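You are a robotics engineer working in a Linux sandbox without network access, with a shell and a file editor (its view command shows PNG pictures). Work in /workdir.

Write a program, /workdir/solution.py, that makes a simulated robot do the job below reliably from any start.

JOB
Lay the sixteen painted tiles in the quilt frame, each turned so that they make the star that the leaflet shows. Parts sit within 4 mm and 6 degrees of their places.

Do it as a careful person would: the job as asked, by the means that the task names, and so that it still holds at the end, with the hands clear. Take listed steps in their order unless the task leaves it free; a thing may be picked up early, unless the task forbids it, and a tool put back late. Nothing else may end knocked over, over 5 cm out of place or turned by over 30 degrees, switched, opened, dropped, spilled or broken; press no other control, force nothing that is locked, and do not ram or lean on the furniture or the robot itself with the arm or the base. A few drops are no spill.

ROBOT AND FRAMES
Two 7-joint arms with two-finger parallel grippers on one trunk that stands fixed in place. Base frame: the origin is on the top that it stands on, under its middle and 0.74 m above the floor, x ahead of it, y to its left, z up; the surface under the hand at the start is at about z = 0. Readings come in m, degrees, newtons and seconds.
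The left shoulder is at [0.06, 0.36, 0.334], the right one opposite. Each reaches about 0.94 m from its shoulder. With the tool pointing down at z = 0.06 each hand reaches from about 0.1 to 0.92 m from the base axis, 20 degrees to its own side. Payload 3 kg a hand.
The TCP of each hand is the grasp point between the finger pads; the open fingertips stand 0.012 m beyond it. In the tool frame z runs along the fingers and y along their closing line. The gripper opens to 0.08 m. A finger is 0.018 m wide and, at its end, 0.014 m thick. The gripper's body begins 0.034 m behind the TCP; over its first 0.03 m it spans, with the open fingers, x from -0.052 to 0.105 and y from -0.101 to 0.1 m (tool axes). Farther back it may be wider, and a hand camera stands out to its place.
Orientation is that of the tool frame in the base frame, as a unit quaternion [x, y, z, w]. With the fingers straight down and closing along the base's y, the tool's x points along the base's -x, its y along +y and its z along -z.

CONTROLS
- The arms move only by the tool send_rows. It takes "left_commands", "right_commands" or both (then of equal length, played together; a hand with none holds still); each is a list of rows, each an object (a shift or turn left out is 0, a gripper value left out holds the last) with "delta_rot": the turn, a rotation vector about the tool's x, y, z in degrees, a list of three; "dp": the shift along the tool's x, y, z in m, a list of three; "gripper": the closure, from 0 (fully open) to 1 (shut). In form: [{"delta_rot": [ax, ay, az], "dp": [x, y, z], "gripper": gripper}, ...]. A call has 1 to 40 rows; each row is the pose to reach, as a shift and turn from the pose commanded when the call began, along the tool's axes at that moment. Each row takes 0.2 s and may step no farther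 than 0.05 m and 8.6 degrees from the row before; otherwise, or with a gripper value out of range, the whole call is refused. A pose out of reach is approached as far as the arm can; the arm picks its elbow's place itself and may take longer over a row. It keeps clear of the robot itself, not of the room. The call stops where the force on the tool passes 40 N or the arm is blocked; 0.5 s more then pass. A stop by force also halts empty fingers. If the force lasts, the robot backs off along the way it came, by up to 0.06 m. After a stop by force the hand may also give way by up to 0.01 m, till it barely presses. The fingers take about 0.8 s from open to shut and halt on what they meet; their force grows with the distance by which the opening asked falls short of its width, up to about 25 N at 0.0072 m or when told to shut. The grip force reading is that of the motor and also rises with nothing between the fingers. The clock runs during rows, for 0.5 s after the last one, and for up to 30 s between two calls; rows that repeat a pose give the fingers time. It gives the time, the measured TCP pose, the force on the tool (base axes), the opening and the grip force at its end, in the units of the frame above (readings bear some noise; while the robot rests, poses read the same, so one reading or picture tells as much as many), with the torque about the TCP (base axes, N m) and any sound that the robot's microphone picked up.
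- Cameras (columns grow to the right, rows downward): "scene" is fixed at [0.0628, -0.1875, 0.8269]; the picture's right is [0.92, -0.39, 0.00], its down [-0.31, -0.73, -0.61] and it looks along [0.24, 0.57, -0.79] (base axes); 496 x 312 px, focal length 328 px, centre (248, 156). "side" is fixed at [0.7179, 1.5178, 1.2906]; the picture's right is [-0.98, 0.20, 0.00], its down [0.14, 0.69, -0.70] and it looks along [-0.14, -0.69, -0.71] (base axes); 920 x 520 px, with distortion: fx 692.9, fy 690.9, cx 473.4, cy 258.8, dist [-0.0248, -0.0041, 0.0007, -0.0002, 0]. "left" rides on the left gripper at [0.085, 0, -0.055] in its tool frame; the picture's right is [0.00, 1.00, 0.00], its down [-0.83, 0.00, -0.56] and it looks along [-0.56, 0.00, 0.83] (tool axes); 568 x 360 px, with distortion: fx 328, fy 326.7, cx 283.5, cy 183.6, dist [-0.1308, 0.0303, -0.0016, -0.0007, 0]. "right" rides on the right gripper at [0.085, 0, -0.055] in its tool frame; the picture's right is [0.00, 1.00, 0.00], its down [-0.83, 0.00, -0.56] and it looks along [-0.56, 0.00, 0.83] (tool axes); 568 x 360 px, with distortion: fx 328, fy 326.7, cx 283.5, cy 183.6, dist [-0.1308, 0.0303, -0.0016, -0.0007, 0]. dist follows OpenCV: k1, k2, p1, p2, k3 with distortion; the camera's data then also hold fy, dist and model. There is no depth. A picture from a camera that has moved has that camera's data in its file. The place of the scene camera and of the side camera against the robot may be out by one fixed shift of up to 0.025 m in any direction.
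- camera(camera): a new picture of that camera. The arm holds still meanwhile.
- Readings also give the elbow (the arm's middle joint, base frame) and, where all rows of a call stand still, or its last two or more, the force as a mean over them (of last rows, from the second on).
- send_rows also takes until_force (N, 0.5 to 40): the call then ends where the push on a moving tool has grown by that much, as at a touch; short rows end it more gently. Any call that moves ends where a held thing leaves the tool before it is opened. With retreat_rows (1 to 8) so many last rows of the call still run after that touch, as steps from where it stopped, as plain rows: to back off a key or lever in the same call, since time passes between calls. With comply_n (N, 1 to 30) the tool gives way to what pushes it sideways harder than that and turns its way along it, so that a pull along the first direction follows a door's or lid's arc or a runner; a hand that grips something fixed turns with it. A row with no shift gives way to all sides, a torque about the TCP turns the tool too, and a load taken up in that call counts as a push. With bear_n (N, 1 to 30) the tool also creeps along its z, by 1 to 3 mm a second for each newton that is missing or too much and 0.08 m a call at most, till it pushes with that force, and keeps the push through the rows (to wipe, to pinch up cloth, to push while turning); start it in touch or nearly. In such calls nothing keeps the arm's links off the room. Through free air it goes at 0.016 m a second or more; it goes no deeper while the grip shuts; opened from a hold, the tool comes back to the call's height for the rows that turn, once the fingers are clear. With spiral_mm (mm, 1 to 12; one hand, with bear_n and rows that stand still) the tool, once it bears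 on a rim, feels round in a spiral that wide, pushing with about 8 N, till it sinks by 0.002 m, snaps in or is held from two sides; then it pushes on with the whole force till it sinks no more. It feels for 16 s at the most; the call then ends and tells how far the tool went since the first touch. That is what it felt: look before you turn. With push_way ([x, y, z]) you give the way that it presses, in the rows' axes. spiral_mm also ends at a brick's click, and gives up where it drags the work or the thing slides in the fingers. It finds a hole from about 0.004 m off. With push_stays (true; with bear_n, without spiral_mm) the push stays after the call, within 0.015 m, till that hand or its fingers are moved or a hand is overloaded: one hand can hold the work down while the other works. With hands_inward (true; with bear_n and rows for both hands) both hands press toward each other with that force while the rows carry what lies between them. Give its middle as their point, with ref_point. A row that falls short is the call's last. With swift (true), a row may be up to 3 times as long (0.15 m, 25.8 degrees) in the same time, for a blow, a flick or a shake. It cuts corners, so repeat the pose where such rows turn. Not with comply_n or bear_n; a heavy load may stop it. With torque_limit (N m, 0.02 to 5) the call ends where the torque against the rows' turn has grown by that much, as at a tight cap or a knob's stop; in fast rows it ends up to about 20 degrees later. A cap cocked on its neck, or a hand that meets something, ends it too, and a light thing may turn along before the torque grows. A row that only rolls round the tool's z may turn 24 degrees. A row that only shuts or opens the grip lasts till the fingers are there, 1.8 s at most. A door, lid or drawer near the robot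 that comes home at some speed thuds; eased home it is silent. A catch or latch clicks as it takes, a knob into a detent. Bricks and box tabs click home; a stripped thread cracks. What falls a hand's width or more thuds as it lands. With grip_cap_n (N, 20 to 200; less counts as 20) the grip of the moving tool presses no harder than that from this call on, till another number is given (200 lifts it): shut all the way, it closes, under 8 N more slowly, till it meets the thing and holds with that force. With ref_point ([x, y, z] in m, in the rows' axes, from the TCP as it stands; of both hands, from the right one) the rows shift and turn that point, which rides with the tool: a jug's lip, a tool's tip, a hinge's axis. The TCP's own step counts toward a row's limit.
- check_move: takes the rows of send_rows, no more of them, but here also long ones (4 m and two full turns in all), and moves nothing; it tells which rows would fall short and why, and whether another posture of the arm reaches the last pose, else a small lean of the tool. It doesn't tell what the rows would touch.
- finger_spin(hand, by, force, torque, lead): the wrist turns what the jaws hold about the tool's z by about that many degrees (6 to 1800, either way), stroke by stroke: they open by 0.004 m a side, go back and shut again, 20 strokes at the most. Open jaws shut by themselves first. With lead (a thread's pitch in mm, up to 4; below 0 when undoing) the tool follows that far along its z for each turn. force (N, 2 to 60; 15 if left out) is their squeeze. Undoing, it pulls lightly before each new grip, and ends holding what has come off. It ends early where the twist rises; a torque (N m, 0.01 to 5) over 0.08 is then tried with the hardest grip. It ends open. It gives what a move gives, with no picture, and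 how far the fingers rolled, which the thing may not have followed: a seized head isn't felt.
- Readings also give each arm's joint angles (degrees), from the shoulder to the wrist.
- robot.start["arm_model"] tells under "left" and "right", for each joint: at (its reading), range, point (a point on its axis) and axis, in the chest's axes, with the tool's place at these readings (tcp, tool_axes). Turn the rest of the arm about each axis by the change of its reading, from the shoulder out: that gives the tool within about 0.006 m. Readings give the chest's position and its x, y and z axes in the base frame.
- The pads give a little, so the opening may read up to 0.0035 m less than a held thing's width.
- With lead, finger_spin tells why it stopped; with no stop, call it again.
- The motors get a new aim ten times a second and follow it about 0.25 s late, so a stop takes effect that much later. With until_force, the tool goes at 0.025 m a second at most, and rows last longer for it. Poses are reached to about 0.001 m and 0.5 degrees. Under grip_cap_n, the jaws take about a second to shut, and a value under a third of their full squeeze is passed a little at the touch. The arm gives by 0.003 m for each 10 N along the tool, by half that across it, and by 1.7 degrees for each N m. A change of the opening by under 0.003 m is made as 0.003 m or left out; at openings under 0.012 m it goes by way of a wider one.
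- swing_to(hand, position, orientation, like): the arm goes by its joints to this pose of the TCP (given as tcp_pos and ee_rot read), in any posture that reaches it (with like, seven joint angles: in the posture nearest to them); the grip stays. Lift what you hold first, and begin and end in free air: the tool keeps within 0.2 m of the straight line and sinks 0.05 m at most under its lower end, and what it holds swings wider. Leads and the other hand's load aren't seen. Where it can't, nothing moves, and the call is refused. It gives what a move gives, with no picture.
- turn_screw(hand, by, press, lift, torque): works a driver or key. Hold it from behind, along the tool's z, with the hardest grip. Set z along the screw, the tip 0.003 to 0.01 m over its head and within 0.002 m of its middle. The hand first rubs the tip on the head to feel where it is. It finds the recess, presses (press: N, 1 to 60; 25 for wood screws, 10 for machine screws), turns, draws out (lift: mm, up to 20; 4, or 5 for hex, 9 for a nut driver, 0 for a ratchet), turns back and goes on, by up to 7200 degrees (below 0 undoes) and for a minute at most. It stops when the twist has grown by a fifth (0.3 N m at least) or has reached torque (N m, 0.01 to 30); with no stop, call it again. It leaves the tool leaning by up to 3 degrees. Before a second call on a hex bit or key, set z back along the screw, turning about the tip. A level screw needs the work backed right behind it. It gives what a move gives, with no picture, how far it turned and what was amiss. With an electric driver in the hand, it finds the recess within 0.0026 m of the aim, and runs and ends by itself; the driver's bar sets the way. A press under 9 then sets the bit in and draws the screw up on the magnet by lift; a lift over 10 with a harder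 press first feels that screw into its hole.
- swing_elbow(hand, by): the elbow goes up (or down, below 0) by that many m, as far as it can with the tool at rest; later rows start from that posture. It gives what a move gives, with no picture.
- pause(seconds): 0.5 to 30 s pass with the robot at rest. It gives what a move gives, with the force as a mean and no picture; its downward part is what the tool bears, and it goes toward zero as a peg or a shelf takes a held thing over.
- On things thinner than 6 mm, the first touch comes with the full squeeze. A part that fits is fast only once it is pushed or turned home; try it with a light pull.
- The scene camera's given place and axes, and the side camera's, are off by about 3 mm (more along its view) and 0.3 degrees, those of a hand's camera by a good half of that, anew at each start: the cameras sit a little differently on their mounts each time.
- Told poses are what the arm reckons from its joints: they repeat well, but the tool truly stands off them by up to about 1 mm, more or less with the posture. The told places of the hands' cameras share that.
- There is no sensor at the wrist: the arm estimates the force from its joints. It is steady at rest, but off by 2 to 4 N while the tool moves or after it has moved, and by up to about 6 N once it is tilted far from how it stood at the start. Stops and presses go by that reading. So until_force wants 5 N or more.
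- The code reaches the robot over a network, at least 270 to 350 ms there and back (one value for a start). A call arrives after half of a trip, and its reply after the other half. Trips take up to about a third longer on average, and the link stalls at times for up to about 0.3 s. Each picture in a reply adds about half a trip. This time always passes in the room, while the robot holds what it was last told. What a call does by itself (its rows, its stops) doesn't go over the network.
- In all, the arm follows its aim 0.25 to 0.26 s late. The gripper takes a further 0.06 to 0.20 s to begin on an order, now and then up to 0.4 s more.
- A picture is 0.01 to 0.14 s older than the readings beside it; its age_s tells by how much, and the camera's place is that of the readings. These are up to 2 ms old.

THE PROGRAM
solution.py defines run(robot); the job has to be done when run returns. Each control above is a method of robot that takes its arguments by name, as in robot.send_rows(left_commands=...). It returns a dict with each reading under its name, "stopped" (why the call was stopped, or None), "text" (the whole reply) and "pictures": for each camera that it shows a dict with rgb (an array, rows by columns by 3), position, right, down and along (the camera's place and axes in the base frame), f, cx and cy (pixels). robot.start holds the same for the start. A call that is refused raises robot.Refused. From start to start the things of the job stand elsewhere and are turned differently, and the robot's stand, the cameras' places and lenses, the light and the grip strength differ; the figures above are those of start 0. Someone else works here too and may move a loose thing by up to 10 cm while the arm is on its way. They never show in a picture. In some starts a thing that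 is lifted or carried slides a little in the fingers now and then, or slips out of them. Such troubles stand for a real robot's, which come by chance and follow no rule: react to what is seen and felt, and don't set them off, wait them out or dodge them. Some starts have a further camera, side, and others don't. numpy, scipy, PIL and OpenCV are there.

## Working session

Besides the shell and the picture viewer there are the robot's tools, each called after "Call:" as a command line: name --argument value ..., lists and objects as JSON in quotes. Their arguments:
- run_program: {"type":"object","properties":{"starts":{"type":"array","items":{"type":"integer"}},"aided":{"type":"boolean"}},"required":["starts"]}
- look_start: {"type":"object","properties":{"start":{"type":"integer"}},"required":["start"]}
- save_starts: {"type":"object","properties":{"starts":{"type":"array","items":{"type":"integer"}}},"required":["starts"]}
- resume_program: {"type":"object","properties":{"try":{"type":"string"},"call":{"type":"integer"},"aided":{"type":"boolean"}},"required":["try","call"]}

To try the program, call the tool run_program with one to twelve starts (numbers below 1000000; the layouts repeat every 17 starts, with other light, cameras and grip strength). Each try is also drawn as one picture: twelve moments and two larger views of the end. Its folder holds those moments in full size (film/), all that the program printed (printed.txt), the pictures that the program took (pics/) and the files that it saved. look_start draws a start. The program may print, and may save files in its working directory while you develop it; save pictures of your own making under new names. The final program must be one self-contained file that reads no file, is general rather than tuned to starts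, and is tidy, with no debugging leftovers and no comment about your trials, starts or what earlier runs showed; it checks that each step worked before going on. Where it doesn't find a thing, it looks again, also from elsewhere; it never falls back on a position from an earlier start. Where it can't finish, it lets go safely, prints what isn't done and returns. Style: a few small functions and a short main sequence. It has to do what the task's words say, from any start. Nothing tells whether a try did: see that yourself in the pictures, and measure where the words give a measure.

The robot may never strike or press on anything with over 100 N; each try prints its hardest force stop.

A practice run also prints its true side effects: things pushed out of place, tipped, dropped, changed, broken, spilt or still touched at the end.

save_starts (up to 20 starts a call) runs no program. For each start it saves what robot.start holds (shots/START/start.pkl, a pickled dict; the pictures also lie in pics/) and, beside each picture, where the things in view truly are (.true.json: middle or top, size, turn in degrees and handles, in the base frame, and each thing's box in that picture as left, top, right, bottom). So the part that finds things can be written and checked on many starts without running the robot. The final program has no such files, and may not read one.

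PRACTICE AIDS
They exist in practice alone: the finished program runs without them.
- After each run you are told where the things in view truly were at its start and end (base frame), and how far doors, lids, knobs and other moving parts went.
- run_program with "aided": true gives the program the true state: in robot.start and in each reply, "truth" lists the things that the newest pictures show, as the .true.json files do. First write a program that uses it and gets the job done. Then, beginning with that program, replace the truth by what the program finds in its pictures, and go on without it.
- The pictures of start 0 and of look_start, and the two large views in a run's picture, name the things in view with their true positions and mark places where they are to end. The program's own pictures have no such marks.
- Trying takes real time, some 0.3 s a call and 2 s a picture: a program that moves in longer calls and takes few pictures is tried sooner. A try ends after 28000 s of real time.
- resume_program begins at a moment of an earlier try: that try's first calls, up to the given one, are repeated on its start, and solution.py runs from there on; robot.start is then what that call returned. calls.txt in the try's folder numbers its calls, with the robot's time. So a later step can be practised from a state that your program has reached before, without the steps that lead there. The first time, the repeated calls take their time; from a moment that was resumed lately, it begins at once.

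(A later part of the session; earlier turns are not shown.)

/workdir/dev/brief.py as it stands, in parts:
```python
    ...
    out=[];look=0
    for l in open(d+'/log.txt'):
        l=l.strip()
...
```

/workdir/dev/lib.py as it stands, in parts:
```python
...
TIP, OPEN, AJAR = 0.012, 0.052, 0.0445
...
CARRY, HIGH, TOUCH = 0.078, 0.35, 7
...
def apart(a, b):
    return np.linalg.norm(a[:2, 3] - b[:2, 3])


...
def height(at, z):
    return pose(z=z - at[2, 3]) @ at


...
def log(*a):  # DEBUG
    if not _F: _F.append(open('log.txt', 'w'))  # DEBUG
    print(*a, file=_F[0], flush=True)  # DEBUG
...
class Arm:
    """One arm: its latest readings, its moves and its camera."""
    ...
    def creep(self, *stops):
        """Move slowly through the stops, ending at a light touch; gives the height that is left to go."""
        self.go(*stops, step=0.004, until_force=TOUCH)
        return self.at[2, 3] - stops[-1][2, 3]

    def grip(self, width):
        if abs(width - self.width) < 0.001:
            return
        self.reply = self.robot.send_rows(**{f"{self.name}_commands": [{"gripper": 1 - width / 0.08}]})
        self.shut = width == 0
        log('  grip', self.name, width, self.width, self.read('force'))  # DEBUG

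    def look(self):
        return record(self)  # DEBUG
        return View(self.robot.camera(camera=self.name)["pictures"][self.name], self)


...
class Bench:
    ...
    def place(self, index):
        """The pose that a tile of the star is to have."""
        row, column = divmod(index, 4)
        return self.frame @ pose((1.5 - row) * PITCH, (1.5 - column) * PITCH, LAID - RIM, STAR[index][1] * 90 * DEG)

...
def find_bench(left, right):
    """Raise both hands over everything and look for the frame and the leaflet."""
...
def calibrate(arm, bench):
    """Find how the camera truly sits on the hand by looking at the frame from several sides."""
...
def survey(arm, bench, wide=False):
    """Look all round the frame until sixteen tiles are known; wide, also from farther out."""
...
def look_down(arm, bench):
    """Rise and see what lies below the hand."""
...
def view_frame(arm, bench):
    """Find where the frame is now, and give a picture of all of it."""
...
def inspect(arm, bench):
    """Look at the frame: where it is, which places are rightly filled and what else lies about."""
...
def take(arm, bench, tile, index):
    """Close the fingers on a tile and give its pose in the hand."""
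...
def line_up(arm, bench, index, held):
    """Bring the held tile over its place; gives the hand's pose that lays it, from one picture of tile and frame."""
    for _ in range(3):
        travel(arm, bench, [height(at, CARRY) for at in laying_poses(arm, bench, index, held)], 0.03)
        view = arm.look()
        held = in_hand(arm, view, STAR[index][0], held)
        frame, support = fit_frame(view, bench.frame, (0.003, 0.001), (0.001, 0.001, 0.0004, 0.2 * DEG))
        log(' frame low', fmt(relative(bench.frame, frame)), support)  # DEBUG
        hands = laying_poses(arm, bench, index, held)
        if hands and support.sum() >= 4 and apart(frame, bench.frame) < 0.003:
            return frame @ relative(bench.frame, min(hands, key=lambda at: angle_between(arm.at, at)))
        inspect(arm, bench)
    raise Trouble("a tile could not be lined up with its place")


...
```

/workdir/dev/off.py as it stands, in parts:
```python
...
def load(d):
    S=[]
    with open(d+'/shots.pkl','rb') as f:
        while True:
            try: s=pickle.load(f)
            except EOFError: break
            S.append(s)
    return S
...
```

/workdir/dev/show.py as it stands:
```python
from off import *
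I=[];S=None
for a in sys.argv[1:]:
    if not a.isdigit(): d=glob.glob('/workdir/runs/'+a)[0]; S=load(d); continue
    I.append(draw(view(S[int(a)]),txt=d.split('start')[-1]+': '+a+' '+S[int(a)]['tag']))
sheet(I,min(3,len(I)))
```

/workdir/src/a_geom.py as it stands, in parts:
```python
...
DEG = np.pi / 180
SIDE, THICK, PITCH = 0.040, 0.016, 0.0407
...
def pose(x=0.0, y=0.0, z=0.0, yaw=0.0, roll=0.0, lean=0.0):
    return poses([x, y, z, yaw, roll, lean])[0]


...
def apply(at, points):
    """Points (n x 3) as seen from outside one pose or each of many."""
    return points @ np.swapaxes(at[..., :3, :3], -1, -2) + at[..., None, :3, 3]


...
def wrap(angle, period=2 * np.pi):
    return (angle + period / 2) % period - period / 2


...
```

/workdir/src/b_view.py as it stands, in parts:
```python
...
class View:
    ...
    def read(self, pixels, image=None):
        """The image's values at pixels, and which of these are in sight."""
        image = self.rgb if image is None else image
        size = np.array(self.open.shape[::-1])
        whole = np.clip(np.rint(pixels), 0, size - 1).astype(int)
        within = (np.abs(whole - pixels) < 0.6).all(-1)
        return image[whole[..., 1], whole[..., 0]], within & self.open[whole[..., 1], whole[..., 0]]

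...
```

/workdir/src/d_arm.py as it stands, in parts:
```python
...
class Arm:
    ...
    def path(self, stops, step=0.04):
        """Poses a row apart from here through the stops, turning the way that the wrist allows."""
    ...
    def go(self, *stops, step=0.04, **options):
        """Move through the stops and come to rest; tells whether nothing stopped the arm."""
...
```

View /workdir/tmp/a.png

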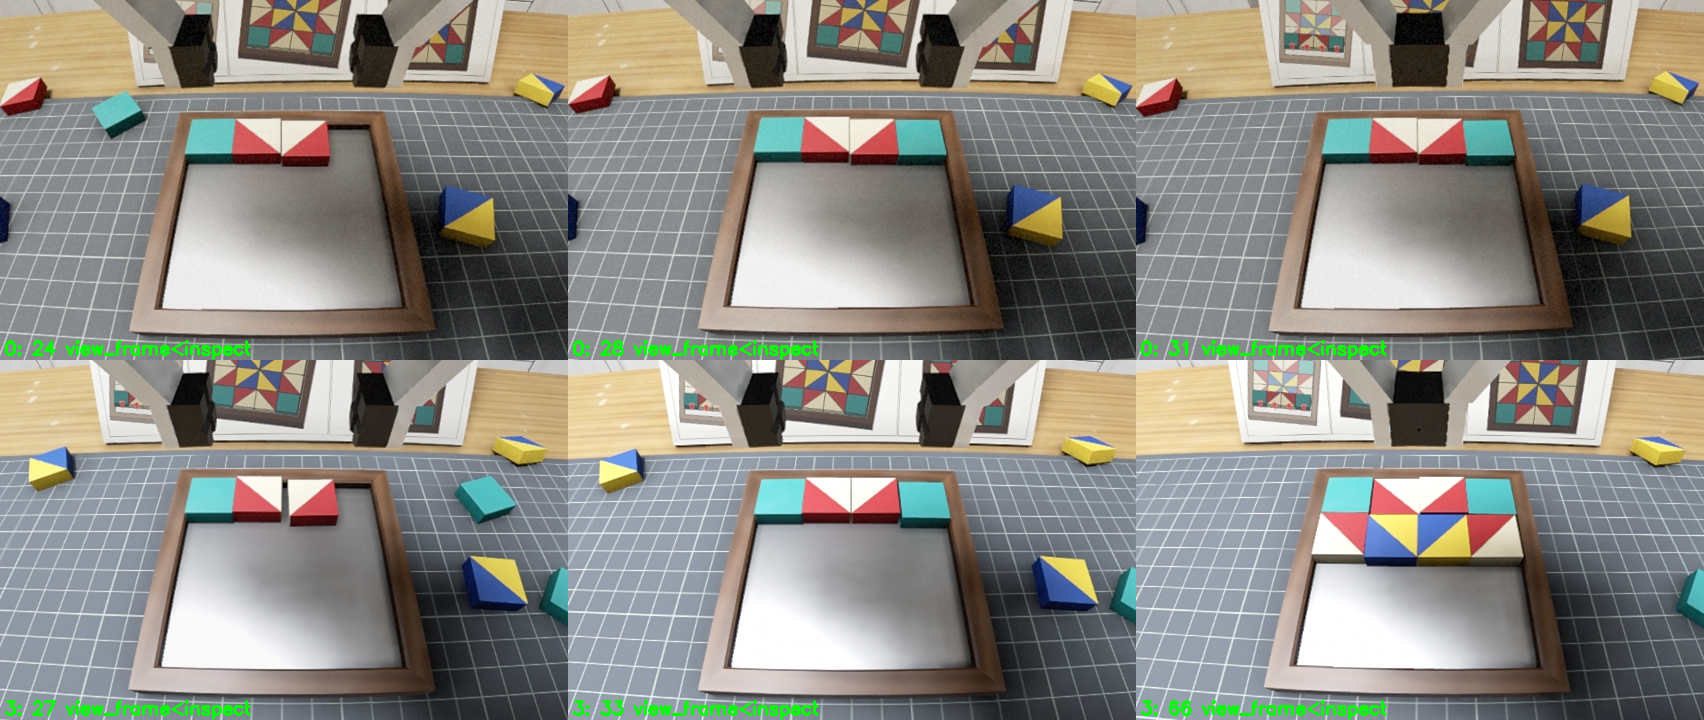

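```bash
cd /workdir; cat > tmp/g.py <<'E'
import sys; sys.path.insert(0,'dev')
from off import *
import re
for d in sorted(glob.glob('runs/'+sys.argv[1])):
    S=load(d); L=open(d+'/log.txt').read().split('\n'); print(d)
    pend=None
    for n,l in enumerate(L):
        if l.startswith(' frame low'): low=l[11:]
        if l.startswith('  go'): go=l
        if l.startswith(' release'): pend=(int(l.split()[1]),l.split()[3],l[l.index('['):],low,float(go.split('|')[1].split()[0]),re.findall(r'\[[^]]*\]',go)[1])
        m=re.match(r'  look (\d+) view_frame',l)
        if m and pend:
            k=int(m[1]); x,y,_,yaw=[float(v) for v in re.findall(r'-?[\d.]+',L[n+1])[:4]]
            F=pose(x/1000,y/1000,0,yaw*DEG); i=pend[0]; r,c=divmod(i,4); nom=np.array([1.5-r,1.5-c])*PITCH
            P=np.array([apply(np.linalg.inv(F),np.array([t['centre']]))[0] for t in S[k]['truth']])
            j=np.linalg.norm(P[:,:2]-nom,axis=1).argmin()
            cell=[q for q in L[n+2:n+18] if q.startswith('   cell %d '%i)]
            print('  ',i,'hand %4.0f'%(wrap(pend[4]-yaw,360)),'low',pend[1],'rel',pend[2],'F',pend[5],'flow',pend[3].split('|')[0],'true',np.round((P[j,:2]-nom)*1000,1),'seen',cell[0].split('(')[1].split(' 0.0 |')[0] if cell else '')
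            pend=None
print(S[k]['truth'][0])
E
python3 tmp/g.py '007*'
```

```text
runs/007_start0
   0 hand    0 low 1.5 rel [ 0.4 -0.3  1.5] F [-1.3, 0.9, 0.6] flow (0.9 -0.3 0.2  true [0.5 0.8] seen 0.0 0.0
   1 hand  -90 low 1.0 rel [-0.  -0.1  7.6] F [0.2, 0.4, 0.9] flow (0.7 0.8 0.5  true [0.1 2.2] seen 0.0 0.7
   2 hand  -90 low 1.0 rel [-0.1 -0.   7.9] F [-0.1, 0.8, 1.2] flow (1.1 -0.1 0.1  true [-1.9  1.3] seen -3.2 0.5
   3 hand   -1 low 6.5 rel [-0.3 -0.2  7.1] F [-0.1, -0.2, 0.6] flow (1.5 -1.2 0.4  true [-2.7  1.6] seen -3.5 1.5
   4 hand   -0 low 1.0 rel [ 0.5 -0.   1.1] F [0.0, 0.2, 0.7] flow (-1.2 -0.4 -0.3  true [-0.1 -0.5] seen -0.9 -0.5
   5 hand   91 low 6.5 rel [0.4 0.1 6.6] F [-0.1, 0.4, 0.8] flow (2.8 -0.4 -0.1  true [-1.9  3.3] seen -0.1 0.3
   6 hand  -89 low 5.5 rel [-0.1  0.2  5.8] F [0.1, 0.4, 0.6] flow (-0.2 1.2 0.2  true [-1.  -0.5] seen 0.7 -3.2
   7 hand    0 low 5.5 rel [ 0.5 -0.2  5.8] F [0.9, 0.3, 0.7] flow (-0.0 0.3 -0.0  true [0.2 0.4] seen -0.2 0.3
runs/007_start11
   0 hand    0 low 2.0 rel [-0.2 -0.1  1.9] F [-0.2, -0.8, 2.2] flow (0.1 0.3 0.0  true [-0.9 -2.5] seen -1.0 -0.8
   1 hand    0 low 6.5 rel [-0.1 -0.4  7.8] F [1.1, 1.6, 2.8] flow (0.0 0.2 0.5  true [-4.7 -3.6] seen -4.2 -2.1
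   2 hand   -1 low 7.0 rel [0.2 0.5 7.3] F [0.8, -0.7, 2.3] flow (-0.2 0.5 0.2  true [-1.4 -3.3] seen -0.8 -1.0
   3 hand   -0 low 6.5 rel [ 0.2 -0.   7.1] F [1.3, -0.4, 1.8] flow (0.2 0.0 0.0  true [-3. -2.] seen -1.6 -0.4
   4 hand   -0 low 1.0 rel [ 0.3 -0.   0.9] F [1.2, 0.1, 2.5] flow (-0.2 0.8 0.0  true [-0.5 -1.6] seen -0.4 0.1
   5 hand  -90 low 6.5 rel [ 0.5 -0.7  6.5] F [-2.9, -2.7, 4.2] flow (-0.3 0.2 0.1  true [ 0.2 -0.7] seen -0.7 0.6
   6 hand    0 low 6.5 rel [-0.  -0.3  6.7] F [1.1, -0.6, 2.3] flow (0.4 0.1 0.4  true [-2.5 -2.3] seen -1.9 -0.6
   7 hand  -90 low 6.5 rel [-0.4  0.6  7. ] F [1.3, -1.4, 1.8] flow (-0.4 0.0 0.2  true [-0.3 -1.6] seen -0.9 0.6
   8 hand   -0 low 1.0 rel [-0.5  0.1  6.9] F [1.4, -0.7, 0.9] flow (-0.1 0.5 0.3  true [-1.1 -1.6] seen -0.5 -0.2
   9 hand  -90 low 6.0 rel [0.2 0.7 6.2] F [-1.3, -3.9, 3.6] flow (-0.4 0.1 0.2  true [-1.4 -2.5] seen -0.8 -0.3
   10 hand    0 low 6.5 rel [ 0.3 -0.4  6.6] F [-0.2, 0.7, 2.0] flow (-0.6 0.1 0.4  true [-1.8 -2. ] seen -1.1 -0.6
runs/007_start12
   0 hand   -0 low 1.0 rel [0.4 0.5 6.9] F [-1.1, -1.2, 2.4] flow (0.4 0.2 0.1  true [-4.1  0.4] seen -2.9 -0.5
   1 hand  -90 low 1.0 rel [-0.6  0.2  6.7] F [-1.6, -0.9, 0.7] flow (0.4 -0.9 -0.1  true [-6.   0.1] seen -3.8 -0.4
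   2 hand  -91 low 1.0 rel [ 0.1 -0.5  7.1] F [0.2, -0.9, 1.2] flow (0.4 -0.8 0.2  true [-5.  -0.4] seen -3.0 -0.5
   3 hand   -0 low 6.5 rel [-0.2 -0.2  6.4] F [0.5, -1.3, 1.0] flow (-0.4 0.2 -0.1  true [-2.1  0.9] seen 0.3 -0.1
   4 hand   -0 low 1.0 rel [-0.2  0.1  0.8] F [-1.0, -1.3, 1.0] flow (0.8 0.4 0.2  true [-0.4  0.4] seen 0.9 0.3
   5 hand   90 low 6.5 rel [-0.6  0.1  6.6] F [-0.3, -0.4, 1.5] flow (-0.2 -0.1 -0.0  true [-3.7  0.4] seen -1.8 -0.6
   6 hand    0 low 6.0 rel [-0.4 -0.5  6. ] F [-0.6, -0.7, 1.9] flow (-0.3 0.4 0.3  true [-1.7 -1. ] seen 0.7 -1.3
   7 hand  -90 low 4.5 rel [-0.2 -0.   6.3] F [-2.1, 0.9, 2.2] flow (-0.1 -0.6 0.5  true [-2.1  1.9] seen 0.7 1.1
   8 hand   -0 low 1.0 rel [0.1 0.2 0.9] F [-0.9, -0.7, 1.2] flow (0.3 0.8 1.0  true [0.  1.9] seen 1.1 0.3
   9 hand   -0 low 5.5 rel [-0.2  0.9  5.8] F [-0.1, -0.1, -0.3] flow (-0.1 0.7 0.7  true [-1.9  0.9] seen 0.2 0.9
   10 hand   90 low 5.0 rel [0.1 0.4 5.2] F [-0.1, -1.6, 1.1] flow (-0.2 0.2 0.6  true [-1.4 -1. ] seen 0.5 -1.5
   11 hand    0 low 5.5 rel [0.2 0.2 6.1] F [0.1, -1.0, 2.1] flow (-0.2 0.6 0.5  true [-1.7  1.5] seen 0.3 -0.2
runs/007_start2
   0 hand   -0 low 1.5 rel [ 0.9 -0.5  6.5] F [-0.8, -1.0, -1.4] flow (0.1 -0.1 0.0  true [-1.3 -0.9] seen -1.5 -0.7
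   1 hand    1 low 7.0 rel [ 0.1 -0.4  6.9] F [-0.1, -2.4, -0.2] flow (-0.4 0.2 0.0  true [-1.   0.1] seen -0.8 0.7
   2 hand   -1 low 6.0 rel [ 0.3 -0.2  6.8] F [-1.3, -1.9, -0.9] flow (-0.0 0.0 0.1  true [-4.9  0.8] seen -4.2 0.7
   3 hand   -0 low 6.5 rel [-0.3  0.5  6.3] F [-0.1, -2.4, -1.7] flow (0.5 -0.5 0.1  true [-0.7  0.2] seen -0.3 1.4
   4 hand   -0 low 1.0 rel [ 0. -0.  7.] F [-3.2, -2.2, -0.6] flow (-0.2 -0.1 -0.1  true [-2.8 -3.8] seen -2.2 -3.5
   5 hand    1 low 7.5 rel [-0.3  0.1  8.1] F [0.4, -0.8, -2.0] flow (0.1 0.3 -0.1  true [-5.8  0. ] seen 
   6 hand   -0 low 7.0 rel [ 0.6 -0.1  7.1] F [-1.6, -2.3, -2.4] flow (0.1 0.1 0.2  true [-1.1  0.9] seen -0.6 0.8
   7 hand    0 low 6.0 rel [ 0.1 -0.3  6.5] F [0.3, -2.4, -2.6] flow (0.0 0.4 -0.0  true [-2.3  0.4] seen -1.9 0.6
   8 hand   -1 low 1.0 rel [0.3 0.4 7.2] F [-0.3, -1.0, -1.6] flow (0.5 0.2 -0.1  true [-2.7 -1.4] seen -1.9 -1.4
   9 hand   90 low 4.5 rel [-0.6 -0.3  4.8] F [-1.6, -1.7, -1.6] flow (0.1 0.3 0.1  true [ 0.9 -2.7] seen 1.3 -2.5
runs/007_start3
   0 hand   -0 low 2.0 rel [ 0.6 -0.2  7.3] F [-0.1, 1.1, 2.4] flow (1.3 0.5 0.3  true [-2.5 -0.5] seen -1.5 -1.6
   1 hand    0 low 7.0 rel [ 0.1 -0.   7.7] F [-2.4, -1.6, 2.0] flow (-0.5 -0.5 -1.2  true [-0.5 -0.3] seen -0.2 -1.4
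   2 hand  -90 low 1.0 rel [ 0.3 -0.8 11.3] F [-0.2, 0.5, 2.2] flow (-0.5 1.3 -0.3  true [-5.  -3.5] seen -2.2 -3.7
   3 hand   -0 low 7.0 rel [ 0.1 -0.2 11.2] F [0.4, -0.2, -0.2] flow (-0.9 -0.0 -0.2  true [-6.6  1.8] seen -5.9 0.3
   4 hand   -0 low 1.0 rel [-0.5 -0.4  1.3] F [-1.1, -2.5, 1.2] flow (-0.2 -0.2 -0.1  true [-1.6  1.6] seen -0.9 -0.5
   5 hand    0 low 6.5 rel [0.4 0.3 6.5] F [-0.5, 0.1, 1.8] flow (1.7 0.2 0.1  true [-2.8  2.5] seen -1.5 0.7
   6 hand    0 low 8.0 rel [-0.1  0.4  7.8] F [-0.7, 0.1, 1.5] flow (-0.4 0.2 -1.3  true [-1.6  2.9] seen -0.5 1.7
   7 hand   -0 low 6.5 rel [0.1 0.2 6.7] F [0.1, -0.5, 2.5] flow (-1.5 0.6 -0.4  true [-2.8  4. ] seen -1.5 2.4
runs/007_start7
   0 hand   -0 low 2.0 rel [ 0.4 -0.1  1.9] F [-0.7, -0.4, 0.1] flow (0.3 0.0 0.1  true [ 0.3 -0.2] seen 0.1 0.0
   1 hand   91 low 1.0 rel [-0.3 -0.2  6. ] F [0.4, -0.6, -0.4] flow (0.3 -0.6 -0.1  true [-2.  -1.3] seen -2.7 -0.8
   2 hand   -1 low 7.0 rel [-0.3  0.4  7.5] F [0.0, 0.2, -0.6] flow (0.3 0.4 -0.4  true [-0.8 -2.3] seen -0.3 -1.0
   3 hand    0 low 6.5 rel [0.3 0.2 6.6] F [0.7, 0.3, -0.5] flow (0.3 -0.3 0.1  true [-1.4 -0.4] seen -1.1 1.0
   4 hand   -0 low 1.0 rel [ 0.6 -0.1  1.3] F [2.0, -0.9, -1.2] flow (0.3 -0.1 0.1  true [-0.  -0.7] seen 0.0 0.1
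   5 hand    0 low 6.5 rel [-0.   0.   7.4] F [0.7, 0.1, -1.0] flow (0.3 -0.1 -0.0  true [-1.8 -1. ] seen -1.3 0.1
   6 hand    0 low 7.5 rel [ 0.2 -0.2  7.2] F [-0.6, -0.7, -0.3] flow (-0.5 -0.7 -0.6  true [ 0.  -0.5] seen -0.1 0.2
   7 hand    0 low 6.5 rel [-0.2 -0.3  7. ] F [1.1, -2.0, 1.6] flow (0.0 0.1 0.0  true [-0.3  0.7] seen -0.4 1.1
   8 hand   -0 low 1.0 rel [-0.7 -0.1  6. ] F [-2.0, -0.1, 0.2] flow (0.2 0.2 -0.4  true [ 0.3 -1.2] seen 1.0 -1.0
   9 hand   -0 low 7.0 rel [ 0.5 -0.3  6.9] F [-0.3, 0.7, -1.3] flow (0.4 0.3 -0.5  true [ 0.2 -0.2] seen -0.3 0.3
   10 hand  -90 low 8.0 rel [0.6 0.  8.2] F [-2.4, -1.7, -0.8] flow (0.4 0.2 -0.7  true [1.3 1. ] seen 1.2 1.4
   11 hand    0 low 6.5 rel [0.3 0.2 6.6] F [1.1, -0.9, -0.9] flow (0.5 0.2 -0.5  true [-2.7 -0. ] seen -2.8 0.8
   12 hand   -0 low 2.5 rel [0.3 0.1 2.7] F [-0.4, -0.2, -1.7] flow (0.1 0.2 -0.2  true [1.2 0.3] seen 0.7 -0.1
   13 hand   90 low 6.0 rel [ 0.  -0.3  5.5] F [1.3, -2.0, -0.6] flow (0.2 0.1 0.0  true [ 0.6 -1.6] seen 0.6 -1.4
{'name': 'quilt tile', 'centre': [0.492, 0.373, 0.028], 'size': [0.04, 0.04, 0.016], 'yaw': 135.0, 'tilt': 0, 'foot_top_z': [0.02, 0.036]}
```

```bash
cd /workdir; cat > tmp/exp.py <<'E'

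def truly(bench, colour, near):
    t = bench.robot.camera(camera='left')['truth']
    P = np.array([apply(np.linalg.inv(near), np.array([q['centre']]))[0] for q in t]); j = np.linalg.norm(P[:, :2], axis=1).argmin()
    return np.round(P[j] * 1000, 1), t[j]['yaw'], t[j]['tilt']

def run(robot):
    left, right = Arm(robot, "left"), Arm(robot, "right")
    bench = find_bench(left, right); bench.robot = robot
    calibrate(left, bench)
    survey(left, bench)
    inspect(left, bench)
    arm = left
    tile = min([t for t in bench.loose if t.colour == 'teal' and apart(t.at, left.foot) > .33], key=lambda t: apart(t.at, bench.frame))
    for _ in range(3):
        try:
            held = take(arm, bench, tile, 0); break
        except Trouble:
            look_down(arm, bench)
            tile = min([t for t in bench.loose if t.colour == 'teal' and apart(t.at, left.foot) > .33], key=lambda t: apart(t.at, bench.frame))
    arm.go(height(arm.at, CARRY), step=.02)
    def sh(x, y, z): return pose(*bench.frame[:3, :3] @ np.array([x, y, z]) / 1000)
    for index, (ux, uy), (ox, oy) in [(0, (1, 0), (0, -15)), (3, (0, -1), (-15, 0))]:
        for d in (-1.5, -1, -0.5, 0, 0.5, 1, 1.5, 2, 3, 4, 6):
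            hand = line_up(arm, bench, index, held)
            goal = sh(ox + ux * d, oy + uy * d, 13) @ hand
            arm.go(goal, step=.01)
            for _ in range(3):
                if apart(arm.at, goal) > .0003: arm.go(goal)
            a = (arm.at - hand)[:3, 3] @ bench.frame[:3, :3] * 1000
            arm.go(pose(z=-.011) @ goal, step=.001, until_force=5)
            b = (arm.at - hand)[:3, 3] @ bench.frame[:3, :3] * 1000
            log('PROBE', index, d, 'from %.1f at %.1f z %.1f' % (a[:2] @ [ux, uy], b[:2] @ [ux, uy], b[2]), arm.read('force'), bool(arm.reply['stopped']))
            if d in (0, 2): arm.look()
            arm.go(height(arm.at, CARRY), step=.02)
        inspect(arm, bench)
    hand = line_up(arm, bench, 0, held)
    arm.go(sh(-40, -40, 20) @ hand); arm.creep(sh(-40, -40, 1) @ hand); arm.grip(AJAR); arm.go(height(arm.at, CARRY)); arm.grip(0)
    spot = sh(-40, -40, 0) @ bench.place(0)
    log('START', truly(bench, 'teal', spot))
    for depth in (1, 2, 3):
        for ux, uy in ((5, 0), (0, -5)):
            p = truly(bench, 'teal', spot)[0]
            top = sh(p[0], p[1], 12) @ spot
            arm.go(pose(z=.006) @ top); arm.go(pose(z=-depth / 1000) @ top, step=.002); f = arm.read('force')
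            arm.go(sh(ux, uy, -depth) @ top, step=.001); g = arm.read('force'); arm.go(height(arm.at, CARRY))
            log('DRAG', depth, ux, uy, f, g, truly(bench, 'teal', spot)[0] - p)
        view_frame(arm, bench)
    for ux, uy in ((1, 0), (0, 1)):
        p = truly(bench, 'teal', spot)[0]; gap = 20 + (9 if ux else 14)
        top = sh(p[0], p[1], 12 - 4.5) @ spot
        arm.go(sh(-ux * (gap + 4), -uy * (gap + 4), 20) @ top); arm.creep(sh(-ux * (gap + 4), -uy * (gap + 4), 0) @ top); arm.creep(sh(-ux * (gap - 5), -uy * (gap - 5), 0) @ top)
        arm.go(sh(-ux * gap, -uy * gap, 3) @ top, height(arm.at, CARRY))
        log('PUSH', ux, uy, truly(bench, 'teal', spot), p)
E
cat dev/lib.py tmp/exp.py > solution.py; python3 dev/show.py '007*t12' 55 57 '007*t11' 48 '007*t2' 57 26 '007*t7' 30; grep -v '^  go\|^  grip\|note\|^ tile' runs/007_start12/log.txt | awk '/look 55 /,/look 56 /' | cut -c1-150;  grep -v '^  go\|^  grip\|note\|^ tile' runs/007_start11/log.txt | awk '/look 48 /,/look 49 /' | cut -c1-150; grep -h -B3 'now the measured one\.*$' runs/007_start2/log.txt | grep -B3 TROUBLE | cut -c1-500; grep -B4 'did not come up' runs/007_start7/log.txt | cut -c1-500; grep -h mount runs/007*/log.txt
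```

```text
  look 55 view_frame<inspect
 frame (476.5 299.9 30.0 | -44.6 0.0 0.0)
   cell 0 0.69 (0.6 0.4 0.0 | 0.1 0.0 0.0) tilt 0.9 dz -0.9
   cell 1 0.54 (0.8 0.9 0.0 | -0.6 0.0 0.0) tilt 2.2 dz -0.4
   cell 2 0.63 (0.7 -0.1 0.0 | -1.0 0.0 0.0) tilt 1.3 dz -0.2
   cell 3 0.63 (0.8 0.2 0.0 | -0.0 0.0 0.0) tilt 0.6 dz -0.4
   cell 4 0.65 (1.5 0.5 0.0 | 0.1 0.0 0.0) tilt 1.2 dz -0.6
   cell 5 0.59 (0.2 0.4 0.0 | -1.9 0.0 0.0) tilt 2.4 dz 0.7
   cell 6 0.86 (0.5 0.7 0.0 | -0.5 0.0 0.0) tilt 1.2 dz 2.6
   cell 7 0.60 (1.5 1.0 0.0 | -0.1 0.0 0.0) tilt 1.4 dz 0.9
   cell 8 0.59 (1.1 0.4 0.0 | -0.1 0.0 0.0) tilt 2.6 dz 2.2
   cell 9 0.63 (-5.5 -0.5 0.0 | -0.1 0.0 0.0) tilt 3.2 dz 7.5
   cell 10 0.91 (0.6 0.2 0.0 | -0.3 0.0 0.0) tilt 2.1 dz 0.1
   cell 11 0.62 (0.3 -0.2 0.0 | -0.1 0.0 0.0) tilt 0.6 dz 0.9
SLIDE blue (473.5 330.8 43.1 | 135.3 2.0 2.3) (476.3 328.7 36.0 | 135.4 0.0 0.0)
  look 56 view_frame<inspect
  look 48 view_frame<inspect
 frame (372.5 269.0 30.0 | -45.2 0.0 0.0)
   cell 0 0.70 (0.5 0.1 0.0 | 0.5 0.0 0.0) tilt 0.3 dz -1.8
   cell 1 0.59 (-0.4 0.2 0.0 | -0.9 0.0 0.0) tilt 1.6 dz 0.3
   cell 2 0.69 (-0.7 -0.8 0.0 | -0.1 0.0 0.0) tilt 0.9 dz 0.8
   cell 3 0.70 (0.1 -0.4 0.0 | -0.4 0.0 0.0) tilt 0.1 dz -1.6
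   cell 4 0.56 (0.5 0.4 0.0 | -0.2 0.0 0.0) tilt 2.6 dz 1.7
   cell 5 0.64 (-0.5 0.7 0.0 | -0.2 0.0 0.0) tilt 2.0 dz 0.7
   cell 6 0.91 (-1.2 1.4 0.0 | -0.2 0.0 0.0) tilt 0.0 dz 1.1
   cell 7 0.68 (0.5 -0.5 0.0 | -0.2 0.0 0.0) tilt 1.0 dz -0.4
   cell 8 0.51 (0.5 0.5 0.0 | -0.1 0.0 0.0) tilt 0.4 dz -1.0
   cell 9 0.81 (-0.7 -0.4 0.0 | -0.2 0.0 0.0) tilt 3.2 dz 5.4
   cell 10 0.91 (-1.1 -0.6 0.0 | 0.0 0.0 0.0) tilt 2.1 dz 0.0
SLIDE blue (369.4 299.0 41.0 | 135.3 2.8 1.3) (372.6 297.8 36.0 | 134.8 0.0 0.0)
  look 49 view_frame<inspect
  grip left 0 0.0386 [-0.5, -0.5, -0.2]
  go left (664.1 489.5 78.0 | 44.8 2.0 -2.7) err [ 0.   0.2 -0.4] [-0.6, -0.4, -1.3] [23.6, 40.0, -36.0, 112.1, 36.3, 36.4, 9.8] 0.0386 205.8  
  go left (576.1 314.8 78.0 | -45.2 -0.1 -0.4) err [ 1.5 -0.2  0.8] [-1.0, 0.2, -0.4] [26.6, 22.9, -19.6, 133.1, 17.7, 25.6, -52.8] 0.0074 210.1 stopped in row 15 (left hand): the held thing left the tool; the commanded pose is now the measured one 
TROUBLE the left arm was stopped: stopped in row 15 (left hand): the held thing left the tool; the commanded pose is now the measured one
  go left (577.6 458.9 78.0 | -128.8 0.1 0.1) err [-0.9 -0.3  0.4] [2.9, 0.3, -0.8] [100.5, -55.3, -112.4, 126.1, -70.2, 53.8, -95.4] 0.039 283.6  
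  go left (576.7 458.6 30.0 | -128.6 0.1 -0.2) err [0.1 0.3 0.3] [0.6, 0.7, -0.8] [104.5, -59.2, -118.7, 123.8, -75.7, 51.0, -93.1] 0.039 287.9  
  grip left 0.052 0.052 [0.7, -0.2, -0.9]
  go left (576.7 458.8 85.3 | -129.1 0.1 -0.2) err [ 0.1  0.1 -0.5] [0.6, 1.5, -0.2] [99.8, -55.0, -111.4, 126.3, -69.6, 54.4, -96.2] 0.052 290.7  
TROUBLE a tile did not come up
mount [-0.0476 -1.0118 -0.9332  0.4007  0.4127 -0.9811 -0.2499 -0.015  -0.1393  0.9246] 183 [0.3244 0.5632]
mount [-0.2436  0.2384 -0.1385  0.393  -0.9964  1.2538 -0.1956  0.1609  0.147  -0.2355] 137 [0.1029 0.1999]
mount [ 0.1541  0.1468  0.6067 -0.4423 -0.7481  0.1041  0.0943  0.0563  0.0097  1.4236] 179 [0.2262 0.3672]
mount [-0.1797  0.7178  0.8872 -0.3084 -1.088  -0.0196 -0.1338  0.0984  0.0012 -0.5557] 136 [0.1067 0.2092]
mount [-0.0744 -0.7004  0.3138  0.0005  0.6321 -0.0494 -0.0598 -0.0269 -0.0577  0.8056] 182 [0.1867 0.3345]
mount [ 0.0019  0.1367 -0.3354  0.4064 -0.3507 -0.0238  0.0348  0.1091  0.0101 -1.1613] 135 [0.1145 0.2162]
mount [-0.0385 -0.3975  0.0663  0.7285 -0.443  -0.2854  0.0299  0.0628 -0.0198  0.3659] 184 [0.1845 0.3455]
mount [-0.2552 -0.3355  0.4929 -0.1661 -1.1709  0.2876 -0.0629 -0.1698  0.1274  0.0197] 134 [0.1027 0.2334]
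mount [-0.2449 -0.6471 -0.2673 -0.1636 -0.2085  1.5442 -0.181  -0.0432  0.1375  0.4836] 182 [0.1503 0.3664]
mount [ 1.3684  0.1675  0.0649  0.1756 -1.223  -0.3646 -0.4469 -0.7013  0.0499 -0.0919] 86 [0.1146 0.2616]
mount [ 0.1425 -1.0001 -0.4718  0.3374  0.3482 -0.031  -0.2128 -0.0109 -0.0298 -0.0486] 183 [0.2031 0.3607]
mount [-0.4715  0.4847  0.728  -0.5016 -0.2714 -0.6829  0.1474  0.0203 -0.0344  0.143 ] 65 [0.0876 0.1956]
```

View /workdir/tmp/a.png

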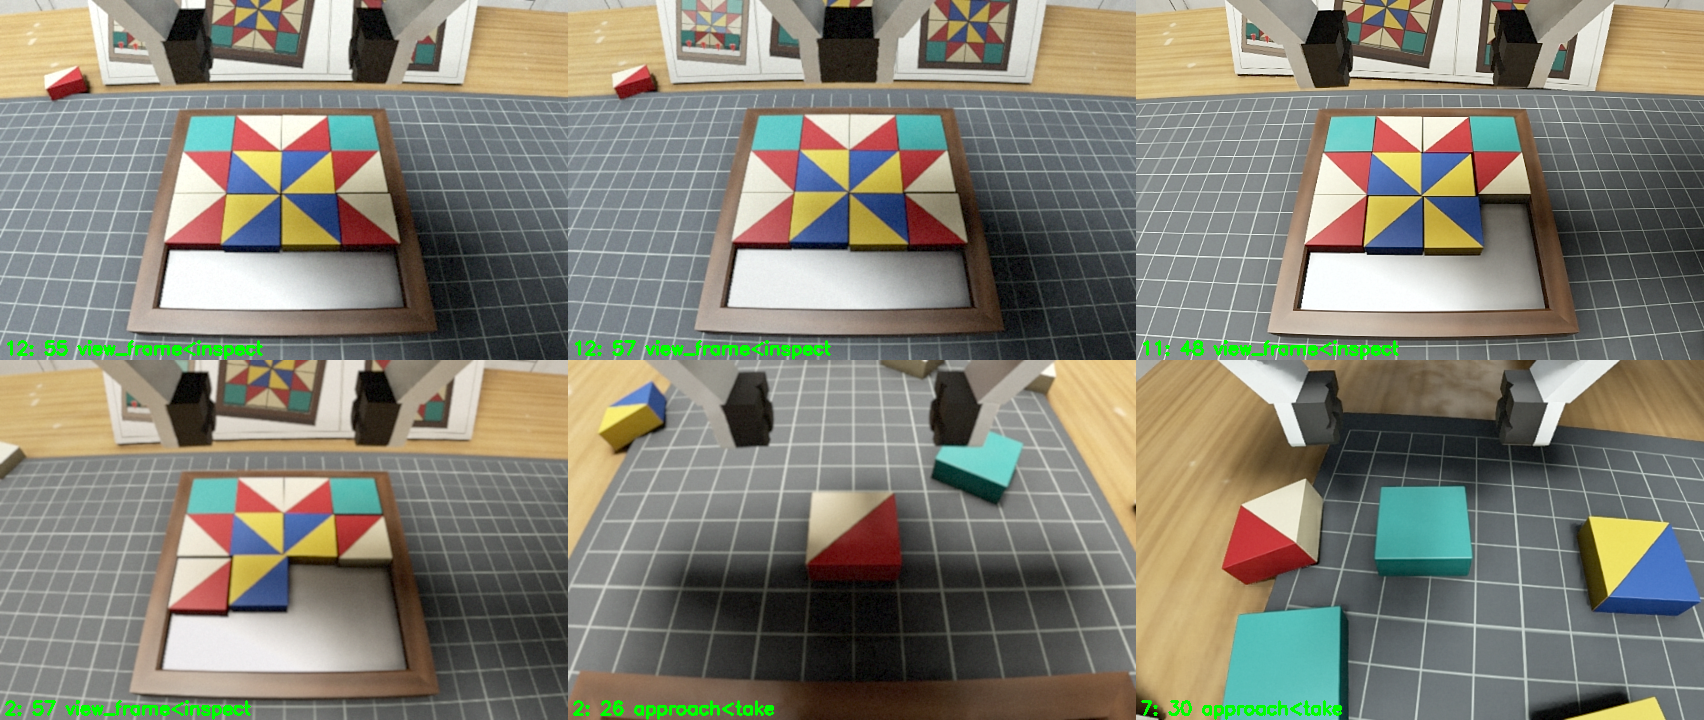

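Call:
run_program --starts '[0,12]' --aided true

```text
start 0: the program crashed; ended at 182 s after 98 calls; force stops 0; side effects: none; picture: runs/008_start0/film.png
truly, at the start (base frame, m): quilt tile middle [0.639, 0.378, 0.016], turned 84.0 degrees; quilt tile middle [0.109, 0.208, 0.016], turned 12.0 degrees; quilt tile middle [0.228, 0.016, 0.016], turned 20.0 degrees; quilt tile middle [0.152, 0.091, 0.016], turned 38.0 degrees; quilt tile middle [0.584, 0.464, 0.016], turned 148.0 degrees; quilt tile middle [0.328, 0.238, 0.016], turned -63.0 degrees; quilt tile middle [0.573, 0.592, 0.016], turned -101.0 degrees; quilt tile middle [0.756, 0.445, 0.016], turned 149.0 degrees; quilt tile middle [0.179, 0.162, 0.016], turned 61.0 degrees; quilt tile middle [0.612, 0.534, 0.016], turned 158.0 degrees; quilt tile middle [0.337, 0.012, 0.014], turned 172.0 degrees; quilt tile middle [0.385, 0.502, 0.015], turned -151.0 degrees; quilt tile middle [0.419, 0.141, 0.016], turned -59.0 degrees; quilt tile middle [0.674, 0.589, 0.016], turned 173.0 degrees; quilt tile middle [0.591, 0.686, 0.016], turned -25.0 degrees; quilt tile middle [0.283, 0.378, 0.016], turned -50.0 degrees
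truly, at the end (base frame, m): quilt tile middle [0.639, 0.378, 0.016], turned 84.0 degrees; quilt tile middle [0.109, 0.208, 0.016], turned 12.0 degrees; quilt tile middle [0.228, 0.016, 0.016], turned 20.0 degrees; quilt tile middle [0.152, 0.091, 0.016], turned 38.0 degrees; quilt tile middle [0.584, 0.464, 0.016], turned 148.0 degrees; quilt tile middle [0.328, 0.238, 0.016], turned -63.0 degrees; quilt tile middle [0.573, 0.592, 0.016], turned -101.0 degrees; quilt tile middle [0.756, 0.445, 0.016], turned 149.0 degrees; quilt tile middle [0.179, 0.162, 0.016], turned 61.0 degrees; quilt tile middle [0.612, 0.534, 0.016], turned 158.0 degrees; quilt tile middle [0.337, 0.012, 0.014], turned 172.0 degrees; quilt tile middle [0.385, 0.502, 0.015], turned -151.0 degrees; quilt tile middle [0.513, 0.33, 0.028], turned -41.0 degrees; quilt tile middle [0.674, 0.589, 0.016], turned 173.0 degrees; quilt tile middle [0.591, 0.686, 0.016], turned -25.0 degrees; quilt tile middle [0.283, 0.378, 0.016], turned -50.0 degrees
Traceback (most recent call last):
  File "solution.py", line 1072, in run
    hand = line_up(arm, bench, index, held)
  File "solution.py", line 910, in line_up
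    travel(arm, bench, [height(at, CARRY) for at in laying_poses(arm, bench, index, held)], 0.03)
    ~~~~~~^^^^^^^^^^^^^^^^^^^^^^^^^^^^^^^^^^^^^^^^^^^^^^^^^^^^^^^^^^^^^^^^^^^^^^^^^^^^^^^^^^^^^^^
  File "solution.py", line 697, in travel
    raise Trouble(f"the {arm.name} arm was stopped: {arm.reply['stopped']}")
<run_path>.Trouble: the left arm was stopped: stopped in row 3 (left hand): the held thing left the tool; the commanded pose is now the measured one

start 12: the program ran to its end; ended at 485 s after 301 calls; force stops 0; side effects: none; picture: runs/008_start12/film.png
truly, at the start (base frame, m): quilt tile middle [0.387, 0.191, 0.016], turned 115.0 degrees; quilt tile middle [0.404, 0.432, 0.016], turned 175.0 degrees; quilt tile middle [0.35, 0.036, 0.016], turned 180.0 degrees; quilt tile middle [0.205, 0.016, 0.013], turned -143.0 degrees; quilt tile middle [0.617, 0.477, 0.016], turned 53.0 degrees; quilt tile middle [0.329, 0.152, 0.016], turned -132.0 degrees; quilt tile middle [0.53, 0.592, 0.013], turned -91.0 degrees; quilt tile middle [0.771, 0.364, 0.013], turned 169.0 degrees; quilt tile middle [0.257, 0.397, 0.008], turned 51.0 degrees; quilt tile middle [0.724, 0.57, 0.016], turned 138.0 degrees; quilt tile middle [0.281, 0.007, 0.016], turned 118.0 degrees; quilt tile middle [0.654, 0.592, 0.016], turned -163.0 degrees; quilt tile middle [0.417, 0.127, 0.016], turned 130.0 degrees; quilt tile middle [0.759, 0.508, 0.016], turned 8.0 degrees; quilt tile middle [0.471, 0.53, 0.013], turned -115.0 degrees; quilt tile middle [0.17, 0.218, 0.014], turned -139.0 degrees
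truly, at the end (base frame, m): quilt tile middle [0.512, 0.287, 0.028], turned -135.0 degrees; quilt tile middle [0.404, 0.432, 0.016], turned 175.0 degrees; quilt tile middle [0.35, 0.036, 0.016], turned 180.0 degrees; quilt tile middle [0.205, 0.016, 0.013], turned -143.0 degrees; quilt tile middle [0.617, 0.476, 0.016], turned 53.0 degrees; quilt tile middle [0.329, 0.152, 0.016], turned -132.0 degrees; quilt tile middle [0.53, 0.592, 0.013], turned -91.0 degrees; quilt tile middle [0.771, 0.364, 0.013], turned 168.0 degrees; quilt tile middle [0.257, 0.397, 0.008], turned 51.0 degrees; quilt tile middle [0.724, 0.57, 0.016], turned 138.0 degrees; quilt tile middle [0.282, 0.007, 0.016], turned 118.0 degrees; quilt tile middle [0.654, 0.592, 0.016], turned -163.0 degrees; quilt tile middle [0.417, 0.127, 0.016], turned 130.0 degrees; quilt tile middle [0.76, 0.508, 0.016], turned 8.0 degrees; quilt tile middle [0.471, 0.53, 0.013], turned -116.0 degrees; quilt tile middle [0.17, 0.219, 0.014], turned -139.0 degrees
```

```bash
cd /workdir; grep -h 'PROBE\|DRAG\|PUSH\|START\| held\| frame (' runs/008_start12/log.txt runs/008_start0/log.txt | cut -c1-130 | sed 's/ was.*) / /'; grep -A8 'look 30 ' runs/007_start7/log.txt | cut -c1-300
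```

```text
 frame (476.3 300.4 30.0 | -44.8 0.0 0.0)
 held (-0.9 -0.3 -6.5 | -179.8 0.2 1.5) 1.00
PROBE 0 -1.5 from -1.7 at -1.5 z 2.5 [-0.9, -1.4, 0.6] False
 held (-1.0 -0.3 -6.5 | -179.4 0.3 1.5) 0.95
PROBE 0 -1 from -1.1 at -0.7 z 2.3 [-0.2, -0.7, 0.3] False
 held (-1.0 -0.3 -6.5 | -179.8 0.1 1.6) 1.00
PROBE 0 -0.5 from -0.8 at -0.1 z 6.0 [0.6, -0.7, 0.4] True
 held (-1.1 -0.3 -6.4 | -179.6 0.3 1.5) 1.00
PROBE 0 0 from -0.1 at -0.0 z 6.5 [-2.4, -0.8, 1.2] True
 held (-1.1 -0.3 -6.4 | -179.6 0.2 1.4) 1.00
PROBE 0 0.5 from 0.2 at 0.3 z 6.6 [-0.6, 0.2, 1.0] True
 held (-1.1 -0.3 -6.4 | -179.8 0.1 1.6) 1.00
PROBE 0 1 from 0.8 at 1.0 z 7.3 [-1.2, -0.9, 1.0] True
 held (-1.0 -0.3 -6.5 | -179.7 0.1 1.5) 1.00
PROBE 0 1.5 from 1.2 at 1.3 z 7.6 [0.3, -1.0, -0.2] True
 held (-1.0 -0.3 -6.4 | -179.6 0.2 1.4) 1.00
PROBE 0 2 from 2.2 at 2.1 z 8.4 [-1.1, 0.3, 1.3] True
 held (-1.0 -0.3 -6.5 | -179.8 0.2 1.4) 1.00
PROBE 0 3 from 2.8 at 2.6 z 8.7 [-0.8, 0.1, 2.7] True
 held (-1.0 -0.3 -6.4 | -179.6 0.2 1.4) 1.00
PROBE 0 4 from 3.7 at 4.1 z 8.9 [-1.6, -0.6, 2.4] True
 held (-1.0 -0.3 -6.4 | -179.6 0.2 1.6) 1.00
PROBE 0 6 from 5.6 at 6.3 z 9.1 [-0.4, -0.1, 2.3] True
 frame (476.5 300.3 30.0 | -44.7 0.0 0.0)
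 held (-0.1 -0.6 -7.4 | -179.6 -0.1 0.2) 0.86
PROBE 3 -1.5 from -2.1 at -0.9 z 2.7 [-1.1, 1.1, 1.6] False
 held (-1.1 -0.3 -6.4 | -179.6 -0.0 1.5) 0.95
PROBE 3 -1 from -1.0 at -0.8 z 2.6 [-1.1, 0.0, 1.2] False
 held (-1.1 -0.2 -6.4 | -179.5 -0.0 1.4) 0.95
PROBE 3 -0.5 from -0.7 at -0.7 z 2.0 [-0.4, -0.2, 1.3] False
 held (-1.1 -0.3 -6.4 | -179.5 0.1 1.4) 0.95
PROBE 3 0 from -0.3 at -0.5 z 6.6 [-1.7, 0.5, 2.1] True
 held (-1.1 -0.2 -6.3 | -179.5 0.1 1.5) 0.95
PROBE 3 0.5 from 0.8 at -0.3 z 2.4 [0.3, 1.4, 0.8] False
 held (-1.1 -0.3 -6.3 | -179.8 -0.2 1.6) 0.95
PROBE 3 1 from 1.0 at 0.6 z 8.0 [0.6, -0.4, 1.3] True
 held (-1.0 -0.3 -6.5 | -179.7 -0.2 1.3) 0.95
PROBE 3 1.5 from 1.5 at 1.1 z 8.1 [-0.6, 0.6, 2.1] True
 held (-1.1 -0.3 -6.4 | -179.8 -0.2 1.4) 0.95
PROBE 3 2 from 2.1 at 1.3 z 8.5 [0.6, 0.4, 0.7] True
 held (-1.0 -0.4 -6.5 | 179.7 -0.3 1.4) 0.95
PROBE 3 3 from 3.4 at 3.4 z 9.6 [-2.1, 0.3, 2.2] True
 held (-1.0 -0.3 -6.5 | -179.9 -0.2 1.5) 0.95
PROBE 3 4 from 4.1 at 4.0 z 9.5 [-0.7, -0.4, 0.9] True
 held (-1.0 -0.3 -6.4 | -179.7 -0.2 1.7) 0.95
PROBE 3 6 from 5.3 at 6.1 z 9.8 [-1.1, 0.3, 1.7] True
 frame (476.2 300.3 30.0 | -44.7 0.0 0.0)
 held (-1.0 -0.3 -6.6 | -179.7 -0.2 1.6) 1.00
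START (array([ 1.1,  0.4, -8. ]), -135.0, 0)
DRAG 1 5 0 [-0.4, -1.2, 2.4] [-4.8, 1.1, 10.3] [3.5 0.7 0. ]
DRAG 1 0 -5 [-2.7, 0.1, 4.0] [1.3, 1.9, 7.1] [-0.7 -5.   0. ]
 frame (476.4 300.1 30.0 | -44.9 0.0 0.0)
DRAG 2 5 0 [0.6, -0.7, 5.8] [-5.4, 3.1, 15.3] [2.8 0.  0. ]
DRAG 2 0 -5 [-3.2, 0.4, 10.4] [1.7, 4.1, 14.9] [ 0.  -4.2  0. ]
 frame (476.2 300.2 30.0 | -44.8 0.0 0.0)
DRAG 3 5 0 [-3.3, -0.3, 10.3] [-6.6, 4.6, 21.4] [2.8 1.4 0. ]
DRAG 3 0 -5 [-3.5, 0.6, 10.6] [2.9, 5.3, 17.5] [ 0.  -2.9  0. ]
 frame (476.5 300.0 30.0 | -44.7 0.0 0.0)
PUSH 1 0 (array([13.7, -9.6, -8. ]), -135.0, 0) [ 9.5 -9.6 -8. ]
PUSH 0 1 (array([13.8, -5.3, -8. ]), -135.0, 0) [13.7 -9.6 -8. ]
 frame (439.7 336.5 30.0 | -45.0 0.0 0.0)
 held (-0.2 -1.0 -6.5 | 90.1 0.4 1.2) 1.00
PROBE 0 -1.5 from -1.1 at -1.3 z 1.9 [0.0, 0.9, -0.1] False
 held (-0.2 -1.1 -6.5 | 89.9 0.4 1.3) 1.00
PROBE 0 -1 from -0.8 at -1.1 z 2.5 [-0.1, 0.2, 0.3] False
 held (-0.2 -1.1 -6.5 | 89.9 0.4 1.2) 1.00
PROBE 0 -0.5 from -0.6 at -0.3 z 2.0 [-0.2, -1.0, 0.4] False
 held (-0.3 -1.1 -6.4 | 89.9 0.3 1.2) 1.00
PROBE 0 0 from -0.0 at 0.3 z 6.4 [0.6, 2.0, 0.0] True
 held (-0.2 -1.1 -6.5 | 89.9 0.3 1.2) 1.00
PROBE 0 0.5 from 0.5 at 0.1 z 1.9 [-0.2, -0.3, 0.1] False
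  go left (526.6 336.7 78.0 | -44.9 0.2 0.1) err [-0.1  0.6  0.3] [-1.1, -0.8, -0.3] [20.9, 16.7, -16.1, 143.1, 13.0, 21.3, -51.3]
  look 30 approach<take
  note 3 shown 13 loose 3 laid
 tile teal (267.8 114.0 22.2 | 51.1 -0.4 0.6) 0.0034
  go left (268.0 114.2 48.7 | -128.9 -0.4 0.6) err [0.1 0.3 0.1] [0.8, 0.6, -1.7] [162.6, -18.4, -129.7, 162.0, -64.8, 14.8, -33.3] 0.0517 270.3  
  go left (267.8 114.0 28.7 | -128.9 -0.4 0.6) err [ 0.5 -0.   0.5] [-0.3, 0.0, 0.1] [155.9, -30.3, -126.5, 158.1, -82.4, 23.5, -21.6] 0.0517 273.2  
  grip left 0 0.039 [-0.5, -0.1, 0.6]
  go left (268.2 114.3 78.0 | -128.8 -0.3 0.7) err [ -0.1   0.3 -10.7] [-0.1, 1.1, -1.0] [137.8, -28.7, -107.1, 162.1, -72.3, 28.1, -29.9] 0.039 276.7  
  go left (268.1 114.6 78.0 | -128.8 -0.3 0.7) err [  0.   -0.2 -10.7] [-0.2, 1.2, -0.9] [137.9, -28.7, -107.1, 162.1, -72.3, 28.1, -29.9] 0.039 277.8  
  go left (577.6 458.9 78.0 | -128.8 0.1 0.1) err [-0.9 -0.3  0.4] [2.9, 0.3, -0.8] [100.5, -55.3, -112.4, 126.1, -70.2, 53.8, -95.4] 0.039 283.6  
```

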